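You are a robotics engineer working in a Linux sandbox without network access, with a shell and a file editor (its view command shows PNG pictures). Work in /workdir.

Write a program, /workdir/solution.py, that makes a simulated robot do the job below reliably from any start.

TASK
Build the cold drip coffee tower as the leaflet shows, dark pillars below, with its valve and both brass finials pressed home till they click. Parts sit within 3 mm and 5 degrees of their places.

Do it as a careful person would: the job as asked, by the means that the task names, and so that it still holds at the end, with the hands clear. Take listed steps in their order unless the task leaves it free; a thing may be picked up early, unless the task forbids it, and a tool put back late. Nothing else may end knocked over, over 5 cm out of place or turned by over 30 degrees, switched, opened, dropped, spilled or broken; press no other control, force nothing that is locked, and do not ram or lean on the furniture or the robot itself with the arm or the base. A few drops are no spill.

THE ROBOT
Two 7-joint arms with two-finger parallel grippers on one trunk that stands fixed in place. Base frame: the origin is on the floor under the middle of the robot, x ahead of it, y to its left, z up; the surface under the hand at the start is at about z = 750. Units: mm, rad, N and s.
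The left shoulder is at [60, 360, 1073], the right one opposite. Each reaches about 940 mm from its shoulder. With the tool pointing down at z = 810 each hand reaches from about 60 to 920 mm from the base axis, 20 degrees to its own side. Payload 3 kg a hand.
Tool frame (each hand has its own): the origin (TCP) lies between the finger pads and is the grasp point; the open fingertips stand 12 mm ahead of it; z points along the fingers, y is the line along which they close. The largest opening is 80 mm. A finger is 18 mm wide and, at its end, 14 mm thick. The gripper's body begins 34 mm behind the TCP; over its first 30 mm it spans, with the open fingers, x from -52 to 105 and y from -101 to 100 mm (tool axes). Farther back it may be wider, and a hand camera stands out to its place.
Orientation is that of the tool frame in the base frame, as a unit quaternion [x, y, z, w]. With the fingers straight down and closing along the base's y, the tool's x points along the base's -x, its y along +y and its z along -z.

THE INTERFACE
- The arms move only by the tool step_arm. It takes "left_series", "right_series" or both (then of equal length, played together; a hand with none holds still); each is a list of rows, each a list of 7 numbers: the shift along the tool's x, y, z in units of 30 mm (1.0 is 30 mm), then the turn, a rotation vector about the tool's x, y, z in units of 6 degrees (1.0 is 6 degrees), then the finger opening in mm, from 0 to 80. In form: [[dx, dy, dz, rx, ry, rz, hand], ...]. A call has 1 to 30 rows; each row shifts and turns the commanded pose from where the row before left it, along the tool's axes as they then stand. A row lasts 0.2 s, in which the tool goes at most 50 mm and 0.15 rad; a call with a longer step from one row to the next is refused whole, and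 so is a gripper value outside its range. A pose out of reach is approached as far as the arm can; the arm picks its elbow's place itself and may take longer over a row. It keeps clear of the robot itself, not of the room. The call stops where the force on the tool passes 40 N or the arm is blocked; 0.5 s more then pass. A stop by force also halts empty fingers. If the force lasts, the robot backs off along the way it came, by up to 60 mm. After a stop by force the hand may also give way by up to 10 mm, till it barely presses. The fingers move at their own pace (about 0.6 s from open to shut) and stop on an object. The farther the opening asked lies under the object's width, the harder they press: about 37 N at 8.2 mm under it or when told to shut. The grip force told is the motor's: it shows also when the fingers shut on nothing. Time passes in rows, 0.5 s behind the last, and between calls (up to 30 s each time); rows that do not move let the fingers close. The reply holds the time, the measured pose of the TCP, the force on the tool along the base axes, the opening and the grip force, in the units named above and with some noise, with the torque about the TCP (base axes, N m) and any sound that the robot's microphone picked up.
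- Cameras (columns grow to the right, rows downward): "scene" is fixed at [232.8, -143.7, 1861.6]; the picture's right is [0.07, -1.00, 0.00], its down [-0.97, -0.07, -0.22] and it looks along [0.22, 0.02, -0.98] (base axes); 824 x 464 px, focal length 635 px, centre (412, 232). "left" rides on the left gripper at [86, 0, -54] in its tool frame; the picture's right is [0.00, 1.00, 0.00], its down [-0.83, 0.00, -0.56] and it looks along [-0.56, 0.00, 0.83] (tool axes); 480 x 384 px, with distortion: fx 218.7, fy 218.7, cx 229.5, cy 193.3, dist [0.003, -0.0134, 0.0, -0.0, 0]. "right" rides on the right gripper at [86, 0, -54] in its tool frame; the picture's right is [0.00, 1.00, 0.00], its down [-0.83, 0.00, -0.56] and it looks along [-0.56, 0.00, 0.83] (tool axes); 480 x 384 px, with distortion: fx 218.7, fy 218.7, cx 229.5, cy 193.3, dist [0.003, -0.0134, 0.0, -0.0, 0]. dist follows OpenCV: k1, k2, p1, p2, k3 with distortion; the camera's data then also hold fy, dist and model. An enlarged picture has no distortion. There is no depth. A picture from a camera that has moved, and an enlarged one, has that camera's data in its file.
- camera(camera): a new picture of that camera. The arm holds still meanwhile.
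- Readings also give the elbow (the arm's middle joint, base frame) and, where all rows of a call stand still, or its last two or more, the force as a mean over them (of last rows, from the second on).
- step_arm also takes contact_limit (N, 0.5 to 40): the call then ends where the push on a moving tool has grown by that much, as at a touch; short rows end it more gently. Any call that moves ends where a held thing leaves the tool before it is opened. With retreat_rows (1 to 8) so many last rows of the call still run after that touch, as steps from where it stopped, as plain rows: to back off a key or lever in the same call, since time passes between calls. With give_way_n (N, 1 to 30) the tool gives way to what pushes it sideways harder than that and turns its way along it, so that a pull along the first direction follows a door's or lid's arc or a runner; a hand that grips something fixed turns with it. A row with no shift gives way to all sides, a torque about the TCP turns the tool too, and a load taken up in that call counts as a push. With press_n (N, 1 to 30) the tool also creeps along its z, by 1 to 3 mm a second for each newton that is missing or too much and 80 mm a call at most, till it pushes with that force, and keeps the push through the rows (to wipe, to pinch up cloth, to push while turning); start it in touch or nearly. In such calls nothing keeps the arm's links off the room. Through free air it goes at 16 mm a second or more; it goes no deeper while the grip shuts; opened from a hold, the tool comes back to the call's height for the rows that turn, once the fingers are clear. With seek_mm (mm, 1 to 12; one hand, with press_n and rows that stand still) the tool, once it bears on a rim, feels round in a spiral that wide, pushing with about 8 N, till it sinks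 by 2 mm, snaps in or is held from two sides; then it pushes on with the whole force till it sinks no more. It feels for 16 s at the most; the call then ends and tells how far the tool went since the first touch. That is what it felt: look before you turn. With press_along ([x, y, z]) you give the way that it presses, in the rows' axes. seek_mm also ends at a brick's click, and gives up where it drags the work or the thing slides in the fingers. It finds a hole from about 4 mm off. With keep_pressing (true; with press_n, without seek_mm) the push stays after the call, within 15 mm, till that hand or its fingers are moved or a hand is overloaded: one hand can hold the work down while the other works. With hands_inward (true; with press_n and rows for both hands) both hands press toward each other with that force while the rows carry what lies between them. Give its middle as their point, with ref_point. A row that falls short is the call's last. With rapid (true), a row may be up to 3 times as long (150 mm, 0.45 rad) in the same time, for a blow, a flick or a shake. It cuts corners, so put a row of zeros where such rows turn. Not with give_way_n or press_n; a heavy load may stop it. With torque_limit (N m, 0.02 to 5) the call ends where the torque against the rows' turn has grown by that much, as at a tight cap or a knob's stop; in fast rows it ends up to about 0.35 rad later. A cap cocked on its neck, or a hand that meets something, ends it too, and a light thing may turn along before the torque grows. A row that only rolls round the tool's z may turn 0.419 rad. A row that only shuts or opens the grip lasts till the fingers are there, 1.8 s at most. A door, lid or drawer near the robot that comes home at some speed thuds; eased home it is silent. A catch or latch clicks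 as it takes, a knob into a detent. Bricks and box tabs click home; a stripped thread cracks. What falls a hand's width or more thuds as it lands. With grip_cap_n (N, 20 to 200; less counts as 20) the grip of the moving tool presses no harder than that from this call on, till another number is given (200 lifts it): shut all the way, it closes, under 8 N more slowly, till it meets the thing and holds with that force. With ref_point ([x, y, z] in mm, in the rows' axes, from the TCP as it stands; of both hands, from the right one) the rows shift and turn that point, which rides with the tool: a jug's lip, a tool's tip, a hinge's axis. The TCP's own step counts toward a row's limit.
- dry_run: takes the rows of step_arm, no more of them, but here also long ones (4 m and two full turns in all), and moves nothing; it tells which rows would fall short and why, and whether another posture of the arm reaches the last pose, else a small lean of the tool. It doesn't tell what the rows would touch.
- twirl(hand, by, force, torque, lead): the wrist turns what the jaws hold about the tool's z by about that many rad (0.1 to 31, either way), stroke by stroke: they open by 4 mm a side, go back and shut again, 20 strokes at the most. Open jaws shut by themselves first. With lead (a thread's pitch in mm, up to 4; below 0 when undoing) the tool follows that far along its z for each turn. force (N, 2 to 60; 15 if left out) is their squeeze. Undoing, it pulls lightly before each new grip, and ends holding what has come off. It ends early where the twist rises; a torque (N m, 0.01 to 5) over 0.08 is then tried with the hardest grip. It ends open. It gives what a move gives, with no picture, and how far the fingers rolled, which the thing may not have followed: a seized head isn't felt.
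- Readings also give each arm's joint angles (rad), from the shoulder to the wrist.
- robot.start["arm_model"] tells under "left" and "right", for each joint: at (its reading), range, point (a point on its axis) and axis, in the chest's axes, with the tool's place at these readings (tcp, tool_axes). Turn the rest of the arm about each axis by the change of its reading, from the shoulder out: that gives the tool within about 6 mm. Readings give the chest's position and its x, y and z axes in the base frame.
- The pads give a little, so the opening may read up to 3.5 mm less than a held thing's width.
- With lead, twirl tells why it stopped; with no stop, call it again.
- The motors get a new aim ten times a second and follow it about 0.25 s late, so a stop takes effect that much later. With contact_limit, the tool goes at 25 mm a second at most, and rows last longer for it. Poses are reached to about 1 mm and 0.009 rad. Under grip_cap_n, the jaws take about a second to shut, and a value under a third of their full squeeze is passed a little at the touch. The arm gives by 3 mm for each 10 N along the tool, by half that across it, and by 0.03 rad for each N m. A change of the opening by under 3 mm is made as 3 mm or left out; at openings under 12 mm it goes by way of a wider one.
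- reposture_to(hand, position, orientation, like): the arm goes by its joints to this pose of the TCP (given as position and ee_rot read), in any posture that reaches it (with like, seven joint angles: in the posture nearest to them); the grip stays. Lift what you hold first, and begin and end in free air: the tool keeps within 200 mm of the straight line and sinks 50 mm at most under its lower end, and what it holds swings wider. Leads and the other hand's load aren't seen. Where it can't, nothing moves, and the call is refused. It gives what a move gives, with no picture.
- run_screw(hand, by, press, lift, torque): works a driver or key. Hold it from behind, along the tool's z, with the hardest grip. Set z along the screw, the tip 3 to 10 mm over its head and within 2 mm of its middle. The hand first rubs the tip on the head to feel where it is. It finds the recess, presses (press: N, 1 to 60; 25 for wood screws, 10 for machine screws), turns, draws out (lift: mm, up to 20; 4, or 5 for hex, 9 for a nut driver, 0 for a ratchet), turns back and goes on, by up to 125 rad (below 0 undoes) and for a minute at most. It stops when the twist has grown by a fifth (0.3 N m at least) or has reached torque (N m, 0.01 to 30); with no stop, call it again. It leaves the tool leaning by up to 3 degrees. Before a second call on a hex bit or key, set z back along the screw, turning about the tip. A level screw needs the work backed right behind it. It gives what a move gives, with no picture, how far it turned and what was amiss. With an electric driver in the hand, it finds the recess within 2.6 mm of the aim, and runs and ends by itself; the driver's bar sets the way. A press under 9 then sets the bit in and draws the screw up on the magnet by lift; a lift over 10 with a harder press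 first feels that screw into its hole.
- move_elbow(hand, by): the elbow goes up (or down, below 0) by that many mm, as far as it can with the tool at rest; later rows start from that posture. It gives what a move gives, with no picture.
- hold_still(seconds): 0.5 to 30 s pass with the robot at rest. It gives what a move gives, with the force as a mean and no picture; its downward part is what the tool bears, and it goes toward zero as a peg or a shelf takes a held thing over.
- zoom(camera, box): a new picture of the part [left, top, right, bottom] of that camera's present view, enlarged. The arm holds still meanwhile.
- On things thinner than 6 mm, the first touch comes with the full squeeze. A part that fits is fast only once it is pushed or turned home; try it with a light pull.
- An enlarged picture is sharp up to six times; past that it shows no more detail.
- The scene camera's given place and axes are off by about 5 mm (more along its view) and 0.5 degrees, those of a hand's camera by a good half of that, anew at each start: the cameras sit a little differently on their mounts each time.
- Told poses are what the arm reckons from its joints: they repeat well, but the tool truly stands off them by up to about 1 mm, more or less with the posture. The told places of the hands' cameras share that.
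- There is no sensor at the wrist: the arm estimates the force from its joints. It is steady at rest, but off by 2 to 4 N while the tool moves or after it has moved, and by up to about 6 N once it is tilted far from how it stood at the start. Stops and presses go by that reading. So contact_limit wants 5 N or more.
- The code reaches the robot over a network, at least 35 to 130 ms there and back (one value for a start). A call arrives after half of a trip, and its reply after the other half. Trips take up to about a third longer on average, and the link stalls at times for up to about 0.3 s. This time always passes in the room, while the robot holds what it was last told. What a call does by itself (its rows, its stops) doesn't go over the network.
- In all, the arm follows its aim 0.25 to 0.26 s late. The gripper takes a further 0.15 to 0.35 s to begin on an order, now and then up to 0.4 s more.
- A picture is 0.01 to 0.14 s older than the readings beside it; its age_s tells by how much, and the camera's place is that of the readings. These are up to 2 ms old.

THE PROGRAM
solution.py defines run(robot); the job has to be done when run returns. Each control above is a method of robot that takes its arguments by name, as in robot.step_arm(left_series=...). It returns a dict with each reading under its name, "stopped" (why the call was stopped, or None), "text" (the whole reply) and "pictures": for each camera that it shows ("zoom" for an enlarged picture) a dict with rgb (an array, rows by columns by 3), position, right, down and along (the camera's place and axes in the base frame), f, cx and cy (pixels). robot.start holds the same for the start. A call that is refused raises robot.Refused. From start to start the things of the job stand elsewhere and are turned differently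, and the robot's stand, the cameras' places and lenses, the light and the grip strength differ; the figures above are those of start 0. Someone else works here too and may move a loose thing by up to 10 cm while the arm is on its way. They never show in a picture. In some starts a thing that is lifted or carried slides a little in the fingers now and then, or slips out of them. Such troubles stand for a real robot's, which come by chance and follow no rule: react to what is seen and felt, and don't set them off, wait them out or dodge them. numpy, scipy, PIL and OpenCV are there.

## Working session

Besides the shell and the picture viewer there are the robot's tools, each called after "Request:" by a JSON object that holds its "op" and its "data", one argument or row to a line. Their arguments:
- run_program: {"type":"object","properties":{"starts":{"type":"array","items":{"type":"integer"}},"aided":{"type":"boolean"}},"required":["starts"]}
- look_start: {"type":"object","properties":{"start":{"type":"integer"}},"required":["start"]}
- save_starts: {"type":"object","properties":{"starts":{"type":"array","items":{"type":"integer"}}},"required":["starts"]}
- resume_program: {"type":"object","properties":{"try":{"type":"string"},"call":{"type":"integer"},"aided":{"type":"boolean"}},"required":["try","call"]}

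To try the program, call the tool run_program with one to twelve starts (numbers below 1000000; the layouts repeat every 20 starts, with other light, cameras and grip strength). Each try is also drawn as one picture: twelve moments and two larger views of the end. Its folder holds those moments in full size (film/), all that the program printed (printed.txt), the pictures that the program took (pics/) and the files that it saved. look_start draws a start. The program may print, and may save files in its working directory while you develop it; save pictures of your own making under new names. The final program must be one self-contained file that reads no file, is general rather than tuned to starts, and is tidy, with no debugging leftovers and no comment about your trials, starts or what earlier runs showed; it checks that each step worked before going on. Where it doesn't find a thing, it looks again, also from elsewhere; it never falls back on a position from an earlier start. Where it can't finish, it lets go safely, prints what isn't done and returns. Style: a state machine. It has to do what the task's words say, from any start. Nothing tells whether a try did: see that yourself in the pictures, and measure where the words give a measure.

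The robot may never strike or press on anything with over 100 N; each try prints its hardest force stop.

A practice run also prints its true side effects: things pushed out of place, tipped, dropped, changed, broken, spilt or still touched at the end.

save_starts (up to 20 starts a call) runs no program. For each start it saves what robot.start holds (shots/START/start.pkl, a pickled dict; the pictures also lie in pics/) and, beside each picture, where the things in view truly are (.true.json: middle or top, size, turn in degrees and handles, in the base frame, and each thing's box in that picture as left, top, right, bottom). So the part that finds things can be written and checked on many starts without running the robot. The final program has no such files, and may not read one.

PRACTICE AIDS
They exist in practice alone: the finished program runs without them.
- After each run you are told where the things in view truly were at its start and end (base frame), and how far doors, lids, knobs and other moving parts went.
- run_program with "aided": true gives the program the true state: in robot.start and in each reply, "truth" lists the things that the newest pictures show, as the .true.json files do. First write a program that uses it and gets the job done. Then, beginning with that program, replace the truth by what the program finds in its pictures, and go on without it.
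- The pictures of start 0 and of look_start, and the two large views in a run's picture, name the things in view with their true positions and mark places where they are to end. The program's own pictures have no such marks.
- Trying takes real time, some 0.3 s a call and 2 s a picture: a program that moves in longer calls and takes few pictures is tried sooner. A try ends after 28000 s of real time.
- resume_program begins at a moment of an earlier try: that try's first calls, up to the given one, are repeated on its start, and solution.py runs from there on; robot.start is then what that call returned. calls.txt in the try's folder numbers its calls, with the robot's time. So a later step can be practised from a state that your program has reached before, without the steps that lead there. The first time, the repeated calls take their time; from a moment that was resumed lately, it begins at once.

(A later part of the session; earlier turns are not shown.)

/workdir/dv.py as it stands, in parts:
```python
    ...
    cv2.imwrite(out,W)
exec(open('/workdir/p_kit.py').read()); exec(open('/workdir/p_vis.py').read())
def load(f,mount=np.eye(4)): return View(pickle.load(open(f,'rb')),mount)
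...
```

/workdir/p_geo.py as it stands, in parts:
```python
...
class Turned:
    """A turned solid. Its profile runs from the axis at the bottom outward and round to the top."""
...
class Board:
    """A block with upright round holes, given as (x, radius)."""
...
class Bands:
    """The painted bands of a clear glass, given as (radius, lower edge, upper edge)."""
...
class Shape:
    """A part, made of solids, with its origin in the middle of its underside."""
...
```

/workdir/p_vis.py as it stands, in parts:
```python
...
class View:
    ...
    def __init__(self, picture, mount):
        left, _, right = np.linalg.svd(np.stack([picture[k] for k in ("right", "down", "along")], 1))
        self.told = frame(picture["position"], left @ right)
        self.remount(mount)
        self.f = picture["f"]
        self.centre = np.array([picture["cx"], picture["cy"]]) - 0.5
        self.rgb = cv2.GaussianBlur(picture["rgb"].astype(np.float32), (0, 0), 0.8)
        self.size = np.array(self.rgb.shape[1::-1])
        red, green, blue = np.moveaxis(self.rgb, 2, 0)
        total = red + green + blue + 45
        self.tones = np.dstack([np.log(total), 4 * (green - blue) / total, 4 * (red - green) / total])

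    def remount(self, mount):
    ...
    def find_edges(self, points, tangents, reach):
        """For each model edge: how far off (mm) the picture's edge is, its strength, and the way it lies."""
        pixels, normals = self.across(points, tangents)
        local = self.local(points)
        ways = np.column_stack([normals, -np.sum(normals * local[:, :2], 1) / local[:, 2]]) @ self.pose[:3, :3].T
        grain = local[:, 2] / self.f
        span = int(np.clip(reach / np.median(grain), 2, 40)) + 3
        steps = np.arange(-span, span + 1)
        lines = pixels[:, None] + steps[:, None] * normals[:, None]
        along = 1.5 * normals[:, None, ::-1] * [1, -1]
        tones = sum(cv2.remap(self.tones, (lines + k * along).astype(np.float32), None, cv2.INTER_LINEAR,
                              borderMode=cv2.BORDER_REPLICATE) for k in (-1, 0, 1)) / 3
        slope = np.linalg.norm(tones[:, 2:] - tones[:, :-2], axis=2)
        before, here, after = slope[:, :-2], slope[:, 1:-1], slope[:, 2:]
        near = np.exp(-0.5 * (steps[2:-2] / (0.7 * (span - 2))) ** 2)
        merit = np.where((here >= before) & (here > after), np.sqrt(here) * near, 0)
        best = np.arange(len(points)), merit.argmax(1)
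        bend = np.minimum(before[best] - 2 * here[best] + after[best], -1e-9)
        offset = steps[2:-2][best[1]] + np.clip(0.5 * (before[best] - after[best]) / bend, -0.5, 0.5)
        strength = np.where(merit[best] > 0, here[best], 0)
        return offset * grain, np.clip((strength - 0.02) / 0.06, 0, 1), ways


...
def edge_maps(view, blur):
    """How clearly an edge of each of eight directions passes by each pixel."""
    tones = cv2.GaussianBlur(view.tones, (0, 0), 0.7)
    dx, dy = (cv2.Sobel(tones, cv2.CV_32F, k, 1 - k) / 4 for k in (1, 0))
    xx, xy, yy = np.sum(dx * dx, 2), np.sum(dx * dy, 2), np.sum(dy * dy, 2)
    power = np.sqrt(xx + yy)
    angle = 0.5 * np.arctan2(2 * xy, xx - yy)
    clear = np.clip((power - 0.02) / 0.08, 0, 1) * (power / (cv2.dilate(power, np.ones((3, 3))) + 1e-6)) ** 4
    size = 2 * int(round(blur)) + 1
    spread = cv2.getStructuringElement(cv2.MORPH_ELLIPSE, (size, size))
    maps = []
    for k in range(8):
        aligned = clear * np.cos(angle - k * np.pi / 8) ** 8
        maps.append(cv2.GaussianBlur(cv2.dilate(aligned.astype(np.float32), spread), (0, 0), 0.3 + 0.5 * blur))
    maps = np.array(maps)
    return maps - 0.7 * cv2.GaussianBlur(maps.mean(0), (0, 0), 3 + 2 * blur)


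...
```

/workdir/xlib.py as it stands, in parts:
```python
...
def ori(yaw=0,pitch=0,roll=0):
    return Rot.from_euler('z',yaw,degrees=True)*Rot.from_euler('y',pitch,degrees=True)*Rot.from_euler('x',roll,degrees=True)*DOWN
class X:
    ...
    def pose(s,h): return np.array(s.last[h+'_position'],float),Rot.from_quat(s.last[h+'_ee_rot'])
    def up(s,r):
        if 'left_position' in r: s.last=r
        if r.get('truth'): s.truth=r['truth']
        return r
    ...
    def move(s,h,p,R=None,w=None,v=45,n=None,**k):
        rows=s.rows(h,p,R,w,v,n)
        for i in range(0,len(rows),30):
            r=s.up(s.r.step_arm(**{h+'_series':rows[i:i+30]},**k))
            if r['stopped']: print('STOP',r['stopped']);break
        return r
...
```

View /workdir/v/a.png

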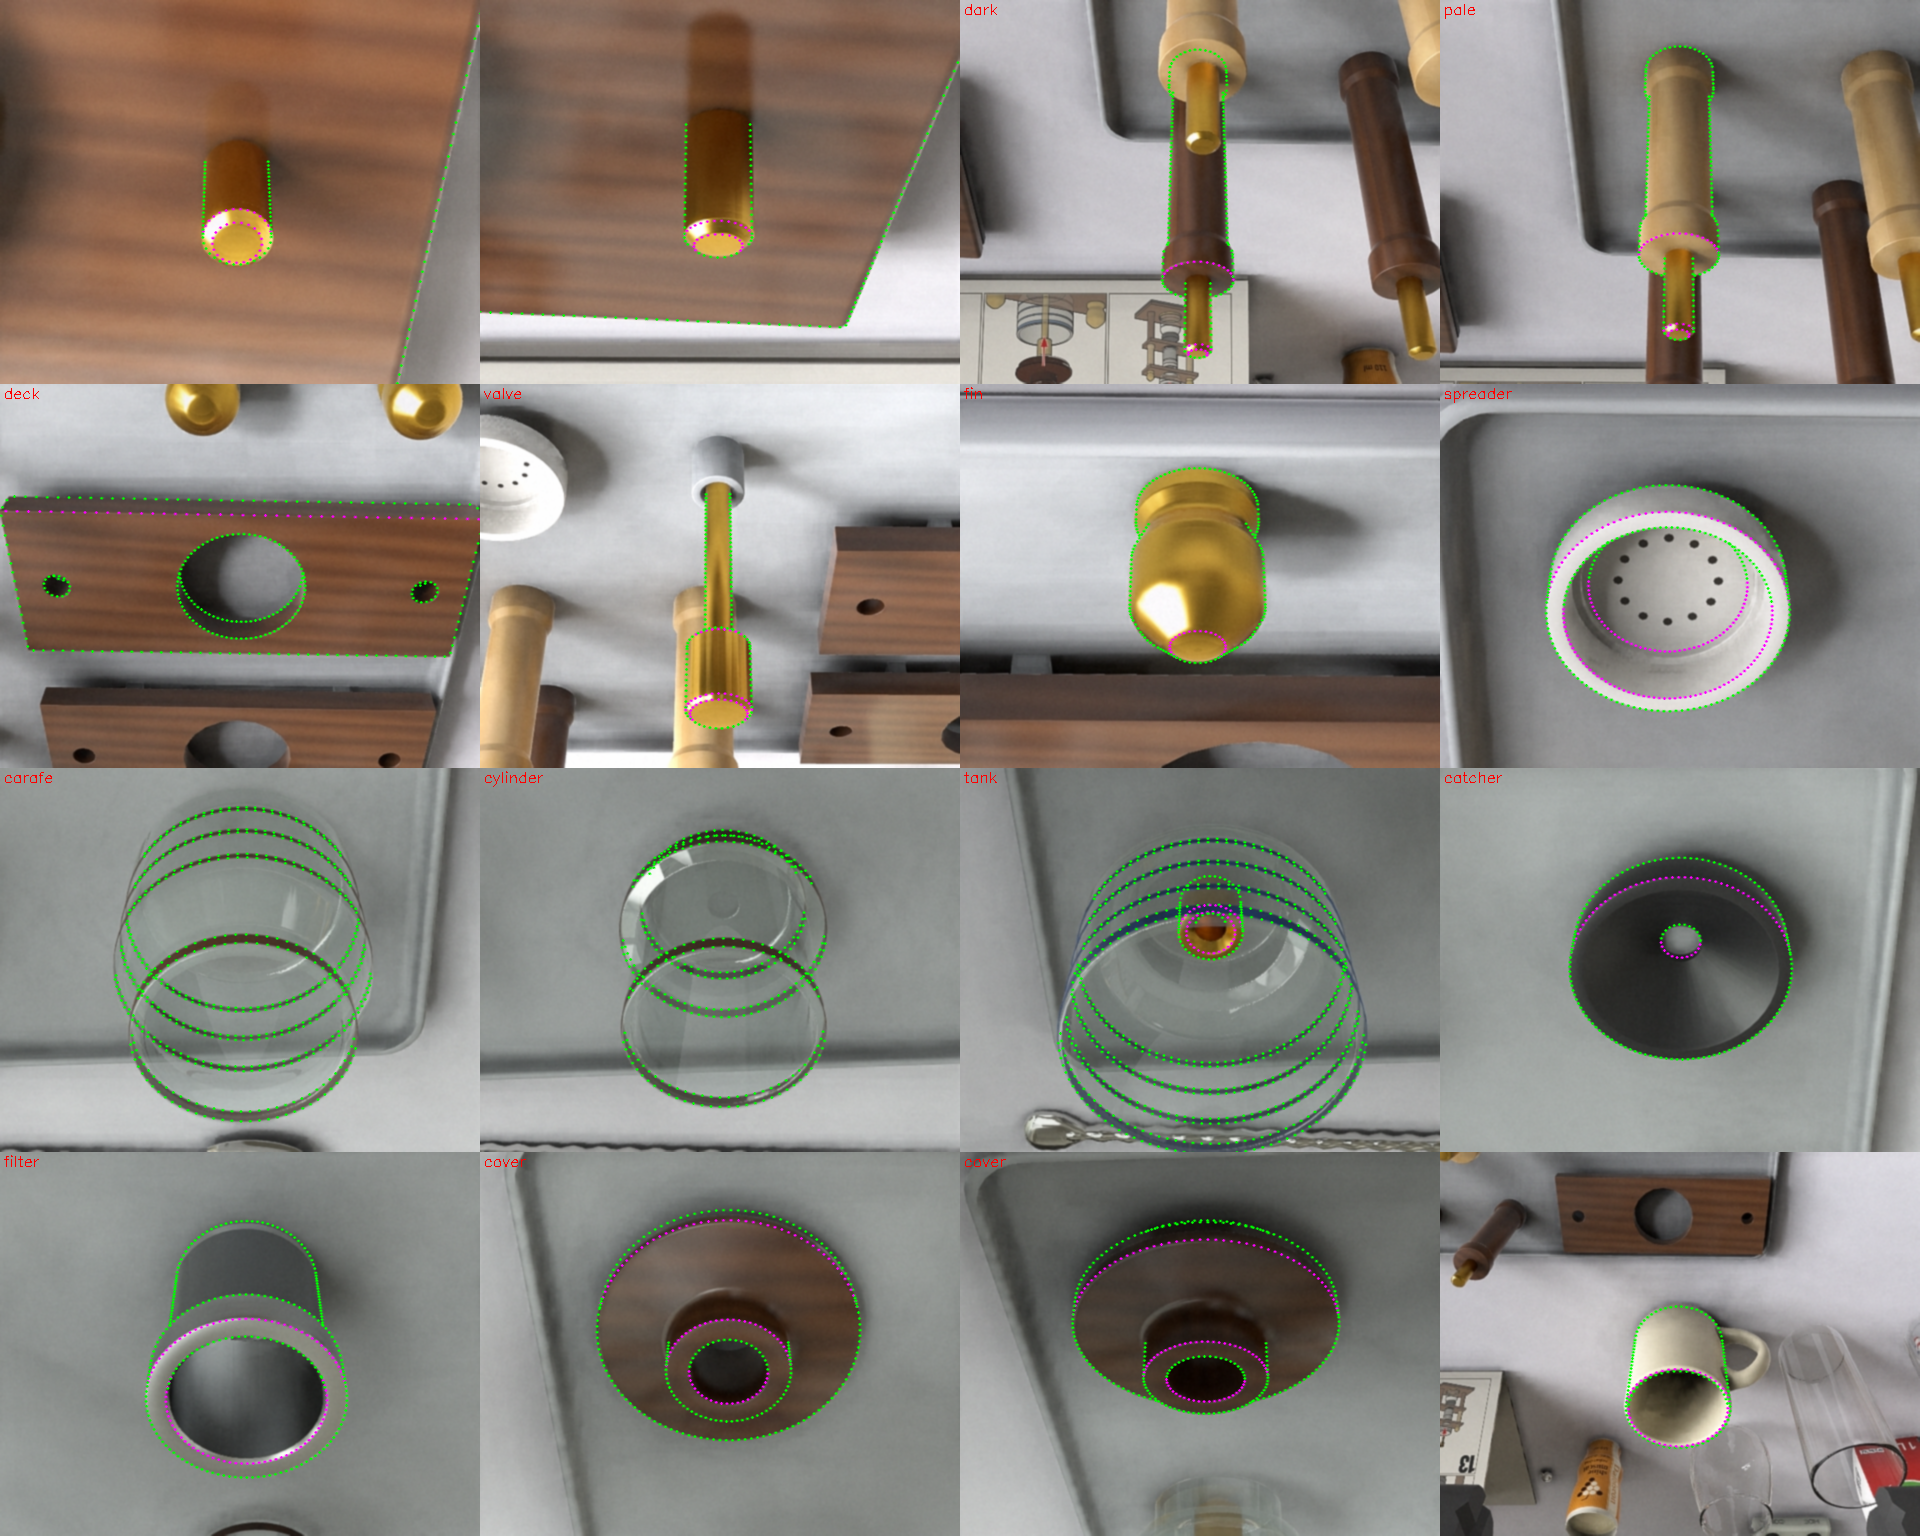

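```bash
cd /workdir
cat > p_kit.py <<'E'


# --------------------------------------------------------------------------
# The kit (mm)
# --------------------------------------------------------------------------

PEG_X = 62.0


def peg(low, high, x=0.0):
    return Turned("brass", [(3.9, low), (3.9, high - 1.15), (2.75, high), (0, high)], (x, 0))


def pillar(stuff, length):
    return Shape(Turned(stuff, [(0, 0), (11, 0), (11, 9), (9.5, 12), (9.5, length - 12), (11, length - 9),
                                (11, length), (0, length)]), peg(length, length + 24))


FOOT = Shape(Board("wood", (-87.7, -55.7, 3), (87.7, 55.7, 15)),
             Turned("brass", [(33, 15), (33, 22), (31, 22), (29.5, 20.3), (29.5, 15)]),
             peg(15, 32, -PEG_X), peg(15, 32, PEG_X))
DECK = Shape(Board("wood", (-76, -28.5, 0), (76, 28.5, 10), [(-PEG_X, 4.4), (0, 21.5), (PEG_X, 4.4)]))
DARK = pillar("wood", 92)
PALE = pillar("pale", 72)
CARAFE = Shape(Bands("paint", [(29.1, 14.2, 15.8), (29.1, 26.2, 27.8), (29.1, 38.2, 39.8), (23.1, 60.3, 63.3)]))
CYLINDER = Shape(Bands("paint", [(21.1, 3, 6), (25.1, 14.4, 17.6), (21.1, 52.1, 55.1)]))
TANK = Shape(Bands("blue", [(31.1, 30.2, 31.8), (31.1, 40.2, 41.8), (31.1, 50.2, 51.8), (31.1, 58.2, 61.3)]),
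             Turned("brass", [(0, 3), (7.9, 3), (7.9, 18), (6, 18), (3.8, 15.5), (3.8, 4), (0, 4)]))
CATCHER = Shape(Turned("black", [(4.7, 0), (19, 0), (19, 7), (25, 7), (25, 16), (22, 16), (4.7, 2), (4.7, 0)]))
FILTER = Shape(Turned("steel", [(0, 0), (18, 0), (18, 40), (21, 40), (21, 49), (16.6, 49), (16.6, 2), (0, 2)]))
SPREADER = Shape(Turned("white", [(0, 0), (15.5, 0), (15.5, 7), (21, 7), (21, 16), (18, 16), (18, 7),
                                  (14.1, 7), (14.1, 2), (0, 2)]))
FINIAL = Shape(Turned("brass", [(0, 0), (10, 0), (10, 3), (8.3, 5.5), (10.5, 10.5), (10.5, 20), (9, 22.6),
                                (4.2, 27), (0, 27)]))
VALVE = Shape(Turned("brass", [(0, 0), (3.45, 0), (3.45, 66), (6.9, 66), (7.85, 67), (7.85, 85), (6.85, 86), (0, 86)]))
COVER = Shape(Turned("wood", [(8.6, 0), (27, 0), (27, 5), (31, 5), (31, 10), (14, 13), (14, 23), (8.6, 23), (8.6, 0)]))
E
python3 - <<'E'
s=open('p_vis.py').read()
s=s.replace("""        total = red + green + blue + 45
        self.tones = np.dstack([np.log(total), 4 * (green - blue) / total, 4 * (red - green) / total])
""","""        self.tones = np.dstack([red + green + blue + 45, 3.5 * (green - blue), 3.5 * (red - green)])
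""")
s=s.replace("""        near = np.exp(-0.5 * (steps[2:-2] / (0.7 * (span - 2))) ** 2)
        merit = np.where((here >= before) & (here > after), np.sqrt(here) * near, 0)
""","""        contrast = here / tones[:, 2:-2, 0]
        near = np.exp(-0.5 * (steps[2:-2] / (0.7 * (span - 2))) ** 2)
        merit = np.where((here >= before) & (here > after), np.sqrt(contrast) * near, 0)
""")
s=s.replace("strength = np.where(merit[best] > 0, here[best], 0)","strength = np.where(merit[best] > 0, contrast[best], 0)")
s=s.replace("dx, dy = (cv2.Sobel(tones, cv2.CV_32F, k, 1 - k) / 4 for k in (1, 0))","dx, dy = (cv2.Sobel(tones, cv2.CV_32F, k, 1 - k) / (4 * tones[..., :1]) for k in (1, 0))")
open('p_vis.py','w').write(s)
E
python3 t2.py | cut -c1-200 | grep -v '^  pose'
cat xlib.py > solution.py; cat >> solution.py <<'E'
def run(robot):
    x=X(robot); h='left'; rng=np.random.default_rng(0)
    x.move('right',[420,-450,1100])
    def err(P,R):
        p,Rr=x.pose(h); e=p-P; w=(Rr*R.inv()).as_rotvec(); tip=e+np.cross(w,[0,0,-85])
        return 'e%s w%s tip%s F%s'%(e.round(1),(w*1000).round(0),tip[:2].round(1),x.last['left_force'])
    for P,yaw in (([600,0,1000],0),([500,-100,1000],-15),([680,20,1050],20)):
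        P=np.array(P,float); R=ori(yaw)
        x.move(h,P+[0,200,50],R)
        # open-loop tracking of the commanded pose
        x.move(h,P,R); print('arrive',err(P,R))
        for k in range(3):
            x.up(robot.hold_still(seconds=0.7)); print(' hold',err(P,R))
        for k in range(4):
            x.up(robot.step_arm(left_series=[[0,0,3/30,0,0,0,80]])); P[2]-=3; print(' open',err(P,R))
        for k in range(6):
            P[2]-=3; x.move(h,P,R); print(' closed',err(P,R))
        for k in range(2):
            x.up(robot.step_arm(left_series=[[0,0,2/30,0,0,0,80]]*10,contact_limit=6)); P[2]-=20; print(' slow',err(P,R),x.last['stopped'])
E
```

```text
top=15.12(0.08) lx=87.70(0.12) ly=55.70(0.07) lo=2.88(0.13) ro=32.95(0.04) rh=21.96(0.06) ri=29.51(0.05) ri2=31.04(0.04) rl=19.25(0.13) px=62.02(0.08) pr=3.89(0.02) pc=2.77(0.04) pz=30.72(0.08) | fit 
 0.95 0.97 0.97 0.98 0.97 0.96 0.96 0.97 0.97 0.96 0.94]
left [-0.82  1.87 -3.27] [ 0.171  0.211 -0.153]
right [-1.03  1.77  3.32] [-0.035 -0.041 -0.134]
dark (607, 188, 754)
R=10.83(0.04) r=9.37(0.03) a=9.09(0.54) b=11.00(1.00) c=9.39(0.42) d=12.77(0.63) L=92.11(0.19) pr=3.86(0.05) pc=2.82(0.14) pz=1.03(0.22) | fit [0.96 0.96 0.94 0.82 0.89]
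pale (541, 189, 754)
R=10.95(0.04) r=9.51(0.03) a=8.68(0.47) b=11.00(1.00) c=9.16(0.39) d=12.67(0.61) L=72.01(0.17) pr=3.91(0.04) pc=2.82(0.13) pz=1.04(0.22) | fit [0.97 0.95 0.96 0.98 0.89]
deck (522, 369, 761)
lx=76.12(0.09) ly=28.48(0.05) t=9.82(0.08) px=62.16(0.09) r=4.51(0.07) R=21.56(0.04) | fit [0.97 0.98 0.96 0.99 0.89]
valve (469, 258, 754)
r=3.42(0.03) z=66.53(0.61) R=7.83(0.04) c=1.60(0.55) c2=1.02(0.08) H=87.00(0.23) | fit [0.97 0.98 0.98 0.98 0.97]
fin (455, 358, 754)
a=9.80(0.06) b=3.06(0.50) c=8.20(0.43) d=5.52(0.90) e=10.34(0.04) f=10.64(0.27) g=19.99(0.25) h=9.15(0.34) i=22.33(0.48) j=4.09(0.10) | fit [0.97 0.96 0.96 0.96 0.95]
spreader (467, 194, 754)
a=14.60(0.17) b=7.14(0.11) R=20.96(0.03) r=18.03(0.04) z=6.99(0.20) r2=14.18(0.10) z2=2.00(1.00) | fit [0.86 0.88 0.85 0.84 0.77]
carafe (575, -241, 754)
R=29.04(0.04) r=23.03(0.04) a=14.28(0.24) b=26.29(0.23) c=38.29(0.22) t=1.83(0.05) lo=60.32(0.20) hi=63.51(0.20) | fit [0.98 0.96 0.96 0.94 0.89]
cylinder (579, -341, 754)
r0=21.10(0.04) R=25.08(0.04) r=21.06(0.04) a=2.84(0.25) b=6.06(0.25) c=14.35(0.23) d=17.71(0.23) lo=51.97(0.20) hi=55.17(0.20) | fit [0.93 0.93 0.9  0.98 0.97]
tank (583, -445, 754)
R=31.02(0.04) a=30.43(0.21) b=40.45(0.20) c=50.45(0.19) t=1.80(0.04) lo=58.46(0.19) hi=61.69(0.19) s=7.83(0.04) z0=3.67(0.30) z1=18.43(0.24) s1=5.97(0.09) s2=3.85(0.16) z2=15.94(0.46) | fit [0.97 0.95
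catcher (471, -246, 754)
a=18.63(0.18) b=7.25(0.13) R=24.85(0.04) r=22.00(1.00) c=4.83(0.09) z=2.72(0.21) | fit [0.97 0.97 0.94 0.94 0.95]
filter (475, -346, 754)
a=17.90(0.05) b=39.89(0.13) R=20.84(0.04) r=16.64(0.12) r2=16.74(0.05) c=0.83(0.76) | fit [0.88 0.93 0.84 0.86 0.93]
cover (479, -450, 754)
h=8.79(0.05) a=26.68(0.19) b=4.65(0.16) R=30.75(0.05) c=9.80(0.10) k=13.84(0.04) d=13.00(1.00) | fit [0.86 0.86 0.88 0.87 0.97]
R=38.88(0.07) r=38.36(0.09) H=93.11(0.19) | fit [0.88 0.86 0.83]
```

Request:
{"op": "run_program", "data": {
  "starts": [0]
}}

```text
start 0: the program ran to its end; ended at 62 s after 52 calls; force stops 0; side effects: none; picture: runs/007_start0/film.png
truly, at the start (base frame, mm): drip tower foot middle [611.0, -44.0, 766.0], turned -96.0 degrees; tower deck middle [561.0, 345.0, 766.0], turned -91.0 degrees; tower deck middle [477.0, 346.0, 766.0], turned -91.0 degrees; long dark pillar middle [563.0, 228.0, 812.0], turned -91.0 degrees; long dark pillar middle [562.0, 165.0, 812.0], turned -91.0 degrees; short pale pillar middle [497.0, 230.0, 802.0], turned -91.0 degrees; short pale pillar middle [496.0, 166.0, 802.0], turned -91.0 degrees; white drip spreader middle [422.0, 171.0, 762.0], turned -91.0 degrees; glass carafe middle [539.0, -288.0, 786.0], turned -92.0 degrees; black drip catcher middle [435.0, -284.0, 762.0], turned -92.0 degrees; glass brew cylinder middle [535.0, -388.0, 782.0], turned -92.0 degrees; steel coffee filter middle [431.0, -384.0, 778.0], turned -92.0 degrees; glass water tank middle [531.0, -492.0, 785.0], turned -92.0 degrees; wooden tank cover middle [427.0, -488.0, 765.0], turned -92.0 degrees; brass finial middle [412.0, 397.0, 767.0], turned -91.0 degrees; brass finial middle [411.0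, 335.0, 767.0], turned -91.0 degrees
truly, at the end (base frame, mm): drip tower foot middle [611.0, -44.0, 766.0], turned -96.0 degrees; tower deck middle [561.0, 345.0, 766.0], turned -91.0 degrees; tower deck middle [477.0, 346.0, 766.0], turned -91.0 degrees; long dark pillar middle [563.0, 228.0, 812.0], turned -91.0 degrees; long dark pillar middle [562.0, 165.0, 812.0], turned -91.0 degrees; short pale pillar middle [497.0, 230.0, 802.0], turned -91.0 degrees; short pale pillar middle [496.0, 166.0, 802.0], turned -91.0 degrees; white drip spreader middle [422.0, 171.0, 762.0], turned -91.0 degrees; glass carafe middle [539.0, -288.0, 786.0], turned -92.0 degrees; black drip catcher middle [435.0, -284.0, 762.0], turned -92.0 degrees; glass brew cylinder middle [535.0, -388.0, 782.0], turned -92.0 degrees; steel coffee filter middle [431.0, -384.0, 778.0], turned -92.0 degrees; glass water tank middle [531.0, -492.0, 785.0], turned -92.0 degrees; wooden tank cover middle [427.0, -488.0, 765.0], turned -92.0 degrees; brass finial middle [412.0, 397.0, 767.0], turned -91.0 degrees; brass finial middle [411.0, 335.0, 767.0], turned -91.0 degrees
  0. ] w[-4.  4. -8.] tip[-0.6  0.5] F[1.3, 0.9, 0.9]
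 slow e[ 0.1  0.5 -0.1] w[-4.  4. -8.] tip[-0.2  0.2] F[0.6, 0.7, 1.0] None
 slow e[0.1 0.3 0.1] w[-4.  4. -8.] tip[-0.2 -0. ] F[-1.6, 2.4, -0.6] None
arrive e[ 0.1 -0.8  1.3] w[ 2. -2. -1.] tip[ 0.3 -0.7] F[0.3, 0.7, -0.2]
 hold e[ 0.  -0.4  1. ] w[-2. -2. -1.] tip[ 0.1 -0.6] F[0.5, 0.7, -0.7]
 hold e[ 0.  -0.4  0.9] w[-2. -2. -1.] tip[ 0.1 -0.6] F[0.6, 0.9, -0.6]
 hold e[ 0.  -0.4  0.9] w[-2. -2. -1.] tip[ 0.1 -0.6] F[0.5, 0.8, -0.6]
 open e[ 0.5 -0.6  1. ] w[-2. -2. -1.] tip[ 0.6 -0.8] F[0.0, 1.6, -0.6]
 open e[ 0.7 -0.5  0.7] w[-2. -2. -1.] tip[ 0.8 -0.7] F[1.0, 1.6, -0.5]
 open e[ 0.6 -0.4  1. ] w[-2. -2. -1.] tip[ 0.7 -0.6] F[1.0, 1.2, -1.0]
 open e[ 0.8 -0.3  1.1] w[-2. -2. -1.] tip[ 0.9 -0.5] F[0.8, 2.0, -1.3]
 closed e[-0.4 -0.6  0.1] w[-2. -2. -1.] tip[-0.3 -0.8] F[0.1, 2.6, -0.1]
 closed e[-0.6  0.5 -0.1] w[-2. -2. -1.] tip[-0.5  0.3] F[-0.1, 1.5, -0.1]
 closed e[ 0.8 -0.2 -0.2] w[3. 4. 3.] tip[0.5 0. ] F[1.8, 0.7, -0.6]
 closed e[-0.4  0.1  0.2] w[3. 4. 3.] tip[-0.7  0.3] F[0.9, 0.5, -0.7]
 closed e[-0.4  0.  -0.1] w[ 5. -5. -5.] tip[0.  0.5] F[1.6, 0.1, -0.1]
 closed e[ 0.3  0.1 -0.6] w[-6.  3.  3.] tip[ 0.1 -0.4] F[0.0, 0.4, -0.7]
 slow e[ 0.4  0.2 -0.1] w[-6.  3.  3.] tip[ 0.2 -0.3] F[1.2, 0.0, -0.7] None
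 slow e[ 0.6 -0.2 -0.4] w[-6.  3.  3.] tip[ 0.4 -0.7] F[1.7, 0.9, -0.5] None
arrive e[ 0.3  0.1 -0.3] w[ 2.  0. -1.] tip[0.3 0.3] F[0.9, 1.2, -1.1]
 hold e[0.3 0.4 0.2] w[-2. -2. -3.] tip[0.5 0.3] F[0.3, 1.1, -1.1]
 hold e[0.3 0.4 0.1] w[ 0. -2. -3.] tip[0.5 0.4] F[0.4, 1.0, -1.2]
 hold e[0.3 0.4 0.1] w[ 0. -2. -3.] tip[0.5 0.4] F[0.1, 1.1, -1.1]
 open e[ 0.2  0.2 -0.3] w[-2. -2. -3.] tip[0.4 0.1] F[0.7, 0.6, -0.9]
 open e[0.2 0.2 0.1] w[ 0. -2. -3.] tip[0.4 0.2] F[1.3, 0.7, -0.6]
 open e[0.2 0.2 0.3] w[ 0.  0. -3.] tip[0.2 0.2] F[0.8, 0.9, -1.1]
 open e[-0.1  0.1  0.2] w[ 0.  0. -3.] tip[-0.1  0.1] F[0.1, 1.2, -0.3]
 closed e[-0.1  0.1 -0.3] w[0. 0. 7.] tip[-0.1  0.1] F[-0.3, 0.7, -0.6]
 closed e[0.2 0.2 0.5] w[-2. -2. -3.] tip[0.4 0.1] F[-1.1, 1.2, -1.1]
 closed e[ 0.  -0.1 -0.3] w[ 0. -2. -3.] tip[ 0.2 -0.1] F[-0.3, 0.8, -1.6]
 closed e[0.3 0.2 0.1] w[ 8. -1.  7.] tip[0.3 0.9] F[0.5, 1.0, -0.9]
 closed e[-0.2 -0.4 -0.2] w[ 0.  0. -3.] tip[-0.2 -0.4] F[-0.5, 1.1, 0.1]
 closed e[-0.4  0.7  0.1] w[ 0. -2. -1.] tip[-0.2  0.7] F[-0.3, 1.3, 0.1]
 slow e[0.  0.4 0. ] w[ 0. -2. -1.] tip[0.2 0.4] F[0.4, 0.5, -0.5] None
 slow e[ 0.   0.5 -0.3] w[ 0. -2. -1.] tip[0.2 0.5] F[0.3, 0.7, -1.5] None
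```

```bash
cd /workdir; cat $(ls -d runs/* | tail -1)/printed.txt
```

```text
arrive e[ 0.5 -1.  -0.8] w[ 0. -4.  4.] tip[ 0.8 -1. ] F[0.7, 1.6, -0.3]
 hold e[ 0.5 -0.7 -0.6] w[-4. -6.  2.] tip[ 1. -1.] F[1.0, 1.4, -1.1]
 hold e[ 0.5 -0.7 -0.6] w[-4. -6.  2.] tip[ 1. -1.] F[0.9, 1.5, -1.0]
 hold e[ 0.5 -0.6 -0.6] w[-4. -6.  2.] tip[ 1.  -0.9] F[1.3, 1.4, -0.9]
 open e[ 0.5 -0.7  0. ] w[-4. -6.  2.] tip[ 1. -1.] F[0.3, 2.4, -0.7]
 open e[ 0.5 -0.7 -0.4] w[-4. -6.  2.] tip[ 1. -1.] F[-0.8, 2.8, -1.1]
 open e[ 0.3 -0.6 -0.2] w[-4. -6.  2.] tip[ 0.8 -0.9] F[-0.7, 2.9, -1.1]
 open e[ 0.1 -0.7 -0.2] w[-4. -6.  2.] tip[ 0.6 -1. ] F[-0.8, 3.1, -1.3]
 closed e[ 0.3  0.3 -0.2] w[6. 4. 2.] tip[-0.   0.8] F[-0.2, 2.0, -0.8]
 closed e[ 0.  -0.2  0.2] w[-4. -6. -6.] tip[ 0.5 -0.5] F[0.2, 1.2, -0.8]
 closed e[0.1 0.6 0.1] w[-4.  4.  2.] tip[-0.2  0.3] F[0.6, 0.8, -0.7]
 closed e[-0.1 -0.6 -0.7] w[ 4. -6.  2.] tip[ 0.4 -0.3] F[1.0, 2.1, 0.7]
 closed e[ 0.1 -0.3  0.4] w[6. 4. 2.] tip[-0.2  0.2] F[0.1, 2.0, 0.2]
 closed e[-0.3  0.8  0. ] w[-4.  4. -8.] tip[-0.6  0.5] F[1.3, 0.9, 0.9]
 slow e[ 0.1  0.5 -0.1] w[-4.  4. -8.] tip[-0.2  0.2] F[0.6, 0.7, 1.0] None
 slow e[0.1 0.3 0.1] w[-4.  4. -8.] tip[-0.2 -0. ] F[-1.6, 2.4, -0.6] None
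arrive e[ 0.1 -0.8  1.3] w[ 2. -2. -1.] tip[ 0.3 -0.7] F[0.3, 0.7, -0.2]
 hold e[ 0.  -0.4  1. ] w[-2. -2. -1.] tip[ 0.1 -0.6] F[0.5, 0.7, -0.7]
 hold e[ 0.  -0.4  0.9] w[-2. -2. -1.] tip[ 0.1 -0.6] F[0.6, 0.9, -0.6]
 hold e[ 0.  -0.4  0.9] w[-2. -2. -1.] tip[ 0.1 -0.6] F[0.5, 0.8, -0.6]
 open e[ 0.5 -0.6  1. ] w[-2. -2. -1.] tip[ 0.6 -0.8] F[0.0, 1.6, -0.6]
 open e[ 0.7 -0.5  0.7] w[-2. -2. -1.] tip[ 0.8 -0.7] F[1.0, 1.6, -0.5]
 open e[ 0.6 -0.4  1. ] w[-2. -2. -1.] tip[ 0.7 -0.6] F[1.0, 1.2, -1.0]
 open e[ 0.8 -0.3  1.1] w[-2. -2. -1.] tip[ 0.9 -0.5] F[0.8, 2.0, -1.3]
 closed e[-0.4 -0.6  0.1] w[-2. -2. -1.] tip[-0.3 -0.8] F[0.1, 2.6, -0.1]
 closed e[-0.6  0.5 -0.1] w[-2. -2. -1.] tip[-0.5  0.3] F[-0.1, 1.5, -0.1]
 closed e[ 0.8 -0.2 -0.2] w[3. 4. 3.] tip[0.5 0. ] F[1.8, 0.7, -0.6]
 closed e[-0.4  0.1  0.2] w[3. 4. 3.] tip[-0.7  0.3] F[0.9, 0.5, -0.7]
 closed e[-0.4  0.  -0.1] w[ 5. -5. -5.] tip[0.  0.5] F[1.6, 0.1, -0.1]
 closed e[ 0.3  0.1 -0.6] w[-6.  3.  3.] tip[ 0.1 -0.4] F[0.0, 0.4, -0.7]
 slow e[ 0.4  0.2 -0.1] w[-6.  3.  3.] tip[ 0.2 -0.3] F[1.2, 0.0, -0.7] None
 slow e[ 0.6 -0.2 -0.4] w[-6.  3.  3.] tip[ 0.4 -0.7] F[1.7, 0.9, -0.5] None
arrive e[ 0.3  0.1 -0.3] w[ 2.  0. -1.] tip[0.3 0.3] F[0.9, 1.2, -1.1]
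 hold e[0.3 0.4 0.2] w[-2. -2. -3.] tip[0.5 0.3] F[0.3, 1.1, -1.1]
 hold e[0.3 0.4 0.1] w[ 0. -2. -3.] tip[0.5 0.4] F[0.4, 1.0, -1.2]
 hold e[0.3 0.4 0.1] w[ 0. -2. -3.] tip[0.5 0.4] F[0.1, 1.1, -1.1]
 open e[ 0.2  0.2 -0.3] w[-2. -2. -3.] tip[0.4 0.1] F[0.7, 0.6, -0.9]
 open e[0.2 0.2 0.1] w[ 0. -2. -3.] tip[0.4 0.2] F[1.3, 0.7, -0.6]
 open e[0.2 0.2 0.3] w[ 0.  0. -3.] tip[0.2 0.2] F[0.8, 0.9, -1.1]
 open e[-0.1  0.1  0.2] w[ 0.  0. -3.] tip[-0.1  0.1] F[0.1, 1.2, -0.3]
 closed e[-0.1  0.1 -0.3] w[0. 0. 7.] tip[-0.1  0.1] F[-0.3, 0.7, -0.6]
 closed e[0.2 0.2 0.5] w[-2. -2. -3.] tip[0.4 0.1] F[-1.1, 1.2, -1.1]
 closed e[ 0.  -0.1 -0.3] w[ 0. -2. -3.] tip[ 0.2 -0.1] F[-0.3, 0.8, -1.6]
 closed e[0.3 0.2 0.1] w[ 8. -1.  7.] tip[0.3 0.9] F[0.5, 1.0, -0.9]
 closed e[-0.2 -0.4 -0.2] w[ 0.  0. -3.] tip[-0.2 -0.4] F[-0.5, 1.1, 0.1]
 closed e[-0.4  0.7  0.1] w[ 0. -2. -1.] tip[-0.2  0.7] F[-0.3, 1.3, 0.1]
 slow e[0.  0.4 0. ] w[ 0. -2. -1.] tip[0.2 0.4] F[0.4, 0.5, -0.5] None
 slow e[ 0.   0.5 -0.3] w[ 0. -2. -1.] tip[0.2 0.5] F[0.3, 0.7, -1.5] None
```

```bash
cd /workdir
cat xlib.py > solution.py; cat >> solution.py <<'E'
def run(robot):
    x=X(robot)
    T=robot.start['truth']
    g=lambda n,i=0: np.array([t for t in T if n in t['name']][i]['centre'],float)
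    def go(h,P,yaw=0,tag=''):
        R=ori(yaw); r=x.move(h,P,R,v=30); p,Rr=x.pose(h)
        print(tag,np.round(P),'e',(p-P).round(1),((Rr*R.inv()).as_rotvec()*1000).round(0),np.round(r[h+'_joint angles'],2),np.round(r[h+'_elbow']),r['left_force' if h=='left' else 'right_force'])
    F=g('foot')
    x.move('right',[450,-420,1100])
    if F[0]>700:
        for P in ([711,-49,1000],[711,-49,1080],[711,-49,1100],[711,-49,1120],[696,-109,960],[696,-109,1000],[696,-109,1020],[696,-109,1050]): go('left',np.array(P,float),-14)
        go('left',np.array([600,0,1050.]))
        rows=x.rows('left',[760,-150,1100],ori(0),n=3)
        r=robot.dry_run(left_series=rows); print(r['text'],[k for k in r])
        rows=x.rows('left',[650,0,1000],ori(0),n=3)
        r=robot.dry_run(left_series=rows); print(r['text'],[k for k in r])
    else:
        for n,i in (('finial',1),('spreader',0)):
            P=g(n,i)
            go('left',np.array([F[0],F[1],1000]),tag='foot')
            for z in (1000,930,870,830,805,870,1000): go('left',np.array([P[0],P[1],z]),tag=n)
        go('left',np.array([F[0],F[1],1000]),tag='foot')
        go('left',np.array([450,500,1100.]))
        P=g('cover')
        go('right',np.array([F[0],F[1],1000]),tag='foot')
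        for z in (1000,870,805,1000): go('right',np.array([P[0],P[1],z]),tag='cover')
        go('right',np.array([F[0],F[1],1000]),tag='foot')
E
```

```text
(no output)
```

Request:
{"op": "run_program", "data": {
  "starts": [15,12],
  "aided": true
}}

```text
start 15: the program ran to its end; ended at 49 s after 25 calls; force stops 0; side effects: none; picture: runs/008_start15/film.png
truly, at the start (base frame, mm): drip tower foot middle [500.0, 55.0, 766.0], turned -90.0 degrees; tower deck middle [445.0, 439.0, 766.0], turned -88.0 degrees; tower deck middle [361.0, 437.0, 766.0], turned -88.0 degrees; long dark pillar middle [453.0, 324.0, 812.0], turned -88.0 degrees; long dark pillar middle [455.0, 260.0, 812.0], turned -88.0 degrees; short pale pillar middle [387.0, 322.0, 802.0], turned -88.0 degrees; short pale pillar middle [389.0, 258.0, 802.0], turned -88.0 degrees; white drip spreader middle [315.0, 259.0, 762.0], turned -88.0 degrees; glass carafe middle [435.0, -125.0, 786.0], turned -90.0 degrees; black drip catcher middle [331.0, -126.0, 762.0], turned -90.0 degrees; glass brew cylinder middle [435.0, -225.0, 782.0], turned -90.0 degrees; steel coffee filter middle [331.0, -226.0, 778.0], turned -90.0 degrees; glass water tank middle [436.0, -329.0, 785.0], turned -90.0 degrees; wooden tank cover middle [332.0, -330.0, 765.0], turned -90.0 degrees; brass finial middle [294.0, 485.0, 767.0], turned -88.0 degrees; brass finial middle [296.0, 423.0, 767.0], turned -88.0 degrees
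truly, at the end (base frame, mm): drip tower foot middle [500.0, 55.0, 766.0], turned -90.0 degrees; tower deck middle [445.0, 439.0, 766.0], turned -88.0 degrees; tower deck middle [361.0, 437.0, 766.0], turned -88.0 degrees; long dark pillar middle [453.0, 324.0, 812.0], turned -88.0 degrees; long dark pillar middle [455.0, 260.0, 812.0], turned -88.0 degrees; short pale pillar middle [387.0, 322.0, 802.0], turned -88.0 degrees; short pale pillar middle [389.0, 258.0, 802.0], turned -88.0 degrees; white drip spreader middle [315.0, 259.0, 762.0], turned -88.0 degrees; glass carafe middle [435.0, -125.0, 786.0], turned -90.0 degrees; black drip catcher middle [331.0, -126.0, 762.0], turned -90.0 degrees; glass brew cylinder middle [435.0, -225.0, 782.0], turned -90.0 degrees; steel coffee filter middle [331.0, -226.0, 778.0], turned -90.0 degrees; glass water tank middle [436.0, -329.0, 785.0], turned -90.0 degrees; wooden tank cover middle [332.0, -330.0, 765.0], turned -90.0 degrees; brass finial middle [294.0, 485.0, 767.0], turned -88.0 degrees; brass finial middle [296.0, 423.0, 767.0], turned -88.0 degrees
. 423. 870.] e [-0.6 -0.1 86.9] [6. 2. 2.] [ 0.64 -1.49 -1.09  3.03 -1.09  1.55  0.55] [-146.  606. 1135.] [-1.4, 0.1, 0.9]
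finial [ 296.  423. 1000.] e [ 0.4  0.6 -0.3] [-4. -2.  2.] [ 0.65 -1.47 -0.92  2.97 -0.91  1.57  0.52] [-146.  600. 1153.] [0.2, -0.6, 1.4]
foot [ 500.   55. 1000.] e [-1.3 -1.  -0.8] [ 6.  0. -4.] [ 2.33 -0.46 -1.64  2.18 -0.56  1.01  1.  ] [ 221.  409. 1353.] [-1.3, 0.1, 2.3]
spreader [ 315.  259. 1000.] e [-0.2  0.6 -0.6] [-2. -2. -4.] [ 1.17 -1.16 -0.84  2.93 -0.78  1.3   1.01] [  13.  630. 1250.] [0.7, 0.5, 0.8]
spreader [315. 259. 930.] e [-1.  -0.5  0.5] [0. 8. 6.] [ 1.18 -1.01 -1.03  3.   -0.96  1.08  1.05] [  32.  613. 1278.] [-0.7, 0.7, 1.0]
spreader [315. 259. 870.] e [ 0.5 -0.6 36.3] [0. 6. 6.] [ 1.2  -0.92 -1.12  3.02 -1.03  0.98  1.07] [  47.  600. 1294.] [-0.4, -0.6, 1.3]
spreader [315. 259. 830.] e [ 0.4 -0.4 75.3] [-2.  6.  8.] [ 1.21 -0.92 -1.13  3.02 -1.04  0.98  1.08] [  48.  602. 1292.] [-1.1, 0.0, 1.1]
spreader [315. 259. 805.] e [  0.3  -0.5 100.3] [0. 6. 8.] [ 1.21 -0.92 -1.13  3.02 -1.04  0.98  1.08] [  48.  602. 1292.] [-1.0, -0.2, 1.1]
spreader [315. 259. 870.] e [ 0.3 -0.5 35.3] [0. 6. 8.] [ 1.21 -0.92 -1.13  3.02 -1.04  0.98  1.08] [  48.  602. 1292.] [-1.0, -0.1, 1.3]
spreader [ 315.  259. 1000.] e [-0.7  0.5  0.7] [ 0. -6. -4.] [ 1.17 -1.16 -0.83  2.93 -0.78  1.31  1.01] [  12.  631. 1250.] [-1.1, -0.6, 0.4]
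foot [ 500.   55. 1000.] e [ 0.7 -1.3 -0.2] [ 2. -2. -2.] [ 2.34 -0.42 -1.66  2.18 -0.51  0.99  0.97] [ 214.  400. 1358.] [-0.7, 0.1, 0.9]
 [ 450.  500. 1100.] e [-1.2  0.8 -1.8] [-6.  0. -4.] [ 1.01 -1.06 -1.03  2.37 -0.84  1.53  0.36] [ -16.  613. 1265.] [-0.2, -1.2, 1.3]
foot [ 500.   55. 1000.] e [-1.2 -0.2 -0.4] [-4.  2.  0.] [ 0.45  0.25  0.33  1.94 -0.1   0.96  0.83] [ 188. -269. 1359.] [0.4, -2.4, -0.3]
cover [ 332. -330. 1000.] e [ 0.4  0.1 -3. ] [ 8. -4.  4.] [ 0.17 -0.85 -0.07  2.99 -0.05  0.99  0.14] [-118. -396. 1344.] [2.2, 0.6, 0.1]
cover [ 332. -330.  870.] e [ 0.3 -1.4  0.5] [-6.  2. -6.] [-0.91 -1.17  1.45  2.99  1.38  1.19 -0.74] [ -52.  -83. 1205.] [0.7, -1.2, 1.0]
cover [ 332. -330.  805.] e [-0.4  0.8  0.5] [ 6. -2.  4.] [-1.06 -1.1   1.76  2.95  1.66  1.07 -0.85] [  -9.  -68. 1203.] [1.6, -0.2, 0.1]
cover [ 332. -330. 1000.] e [ 0.2  0.7 -0.3] [-4. -2.  2.] [-0.85 -1.34  0.96  2.9   0.93  1.48 -0.66] [ -85.  -92. 1190.] [-0.5, -0.4, -2.2]
foot [ 500.   55. 1000.] e [ 1.8 -0.9 -0.6] [-2.  6. -2.] [-1.22 -1.22  1.5   1.84  1.21  1.55  0.07] [  37.  -55. 1188.] [-1.1, -1.9, 1.9]

start 12: the program ran to its end; ended at 15 s after 12 calls; force stops 0; side effects: none; picture: runs/008_start12/film.png
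truly, at the start (base frame, mm): drip tower foot middle [711.0, -49.0, 766.0], turned -104.0 degrees; tower deck middle [644.0, 325.0, 766.0], turned -87.0 degrees; tower deck middle [560.0, 320.0, 766.0], turned -87.0 degrees; long dark pillar middle [654.0, 209.0, 812.0], turned -87.0 degrees; long dark pillar middle [658.0, 145.0, 812.0], turned -87.0 degrees; short pale pillar middle [588.0, 205.0, 802.0], turned -87.0 degrees; short pale pillar middle [592.0, 142.0, 802.0], turned -87.0 degrees; white drip spreader middle [518.0, 141.0, 762.0], turned -87.0 degrees; glass carafe middle [635.0, -235.0, 786.0], turned -91.0 degrees; black drip catcher middle [531.0, -233.0, 762.0], turned -91.0 degrees; glass brew cylinder middle [634.0, -335.0, 782.0], turned -91.0 degrees; steel coffee filter middle [530.0, -333.0, 778.0], turned -91.0 degrees; glass water tank middle [632.0, -439.0, 785.0], turned -91.0 degrees; wooden tank cover middle [528.0, -437.0, 765.0], turned -91.0 degrees; brass finial middle [491.0, 366.0, 767.0], turned -87.0 degrees; brass finial middle [495.0, 304.0, 767.0], turned -87.0 degrees
truly, at the end (base frame, mm): drip tower foot middle [711.0, -49.0, 766.0], turned -104.0 degrees; tower deck middle [644.0, 325.0, 766.0], turned -87.0 degrees; tower deck middle [560.0, 320.0, 766.0], turned -87.0 degrees; long dark pillar middle [654.0, 209.0, 812.0], turned -87.0 degrees; long dark pillar middle [658.0, 145.0, 812.0], turned -87.0 degrees; short pale pillar middle [588.0, 205.0, 802.0], turned -87.0 degrees; short pale pillar middle [592.0, 142.0, 802.0], turned -87.0 degrees; white drip spreader middle [518.0, 141.0, 762.0], turned -87.0 degrees; glass carafe middle [635.0, -235.0, 786.0], turned -91.0 degrees; black drip catcher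 middle [531.0, -233.0, 762.0], turned -91.0 degrees; glass brew cylinder middle [634.0, -335.0, 782.0], turned -91.0 degrees; steel coffee filter middle [530.0, -333.0, 778.0], turned -91.0 degrees; glass water tank middle [632.0, -439.0, 785.0], turned -91.0 degrees; wooden tank cover middle [528.0, -437.0, 765.0], turned -91.0 degrees; brass finial middle [491.0, 366.0, 767.0], turned -87.0 degrees; brass finial middle [495.0, 304.0, 767.0], turned -87.0 degrees
 [ 711.  -49. 1000.] e [ 0.   0.8 -0.1] [ 2. -0. -2.] [ 0.44  0.84  0.22  1.   -0.17  1.32  0.38] [ 314.  221. 1225.] [-0.8, 1.5, 0.9]
 [ 711.  -49. 1080.] e [-0.1 -0.4 -1. ] [ 0.  0. -2.] [ 0.47  0.88  0.21  0.72 -0.16  1.55  0.36] [ 315.  211. 1212.] [0.1, 0.2, 1.0]
 [ 711.  -49. 1100.] e [-0.3  0.   0.6] [-0. -2.  8.] [ 0.51  1.    0.18  0.44 -0.16  1.7   0.35] [ 323.  195. 1176.] [-1.0, 0.7, 1.7]
 [ 711.  -49. 1120.] e [ -0.5   0.3 -19.4] [-0. -2.  8.] [ 0.51  1.    0.18  0.44 -0.16  1.7   0.35] [ 323.  196. 1176.] [-1.0, 0.7, 1.8]
 [ 696. -109.  960.] e [-1.   0.  -0.1] [ 0.  0. -0.] [ 0.63  1.38  0.16  0.1  -0.16  1.66  0.4 ] [ 316.  159. 1052.] [-2.2, 2.1, 0.5]
 [ 696. -109. 1000.] e [0.2 0.4 0.5] [ 0.  0. -0.] [ 0.61  1.25  0.16  0.25 -0.15  1.65  0.4 ] [ 319.  163. 1097.] [-0.4, 0.2, -1.1]
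 [ 696. -109. 1020.] e [ 0.4  0.3 -0.2] [ 0.  0. -0.] [ 0.59  1.11  0.16  0.45 -0.14  1.59  0.42] [ 318.  171. 1139.] [1.1, 0.1, 1.3]
 [ 696. -109. 1050.] e [ -1.4   0.2 -23.7] [ 0.  2. -2.] [ 0.59  1.08  0.15  0.5  -0.13  1.57  0.42] [ 316.  173. 1151.] [-0.9, 1.9, 1.0]
 [ 600.    0. 1050.] e [ 0.2  1.1 -0.1] [-2. -2.  2.] [ 0.55  0.32  0.04  1.7  -0.01  1.12  0.6 ] [ 209.  264. 1347.] [-0.3, 1.7, 2.0]
left hand would fall short: row 2, 3 (row 2: the arm is stretched; short by 20.0 mm and 0.0 rad; no clear posture reaches the last pose from here) ['stopped', 'text', 'left hand would fall short', 'truth', 'pictures']
every row is in reach ['stopped', 'text', 'every row is in reach', 'truth', 'pictures']
```

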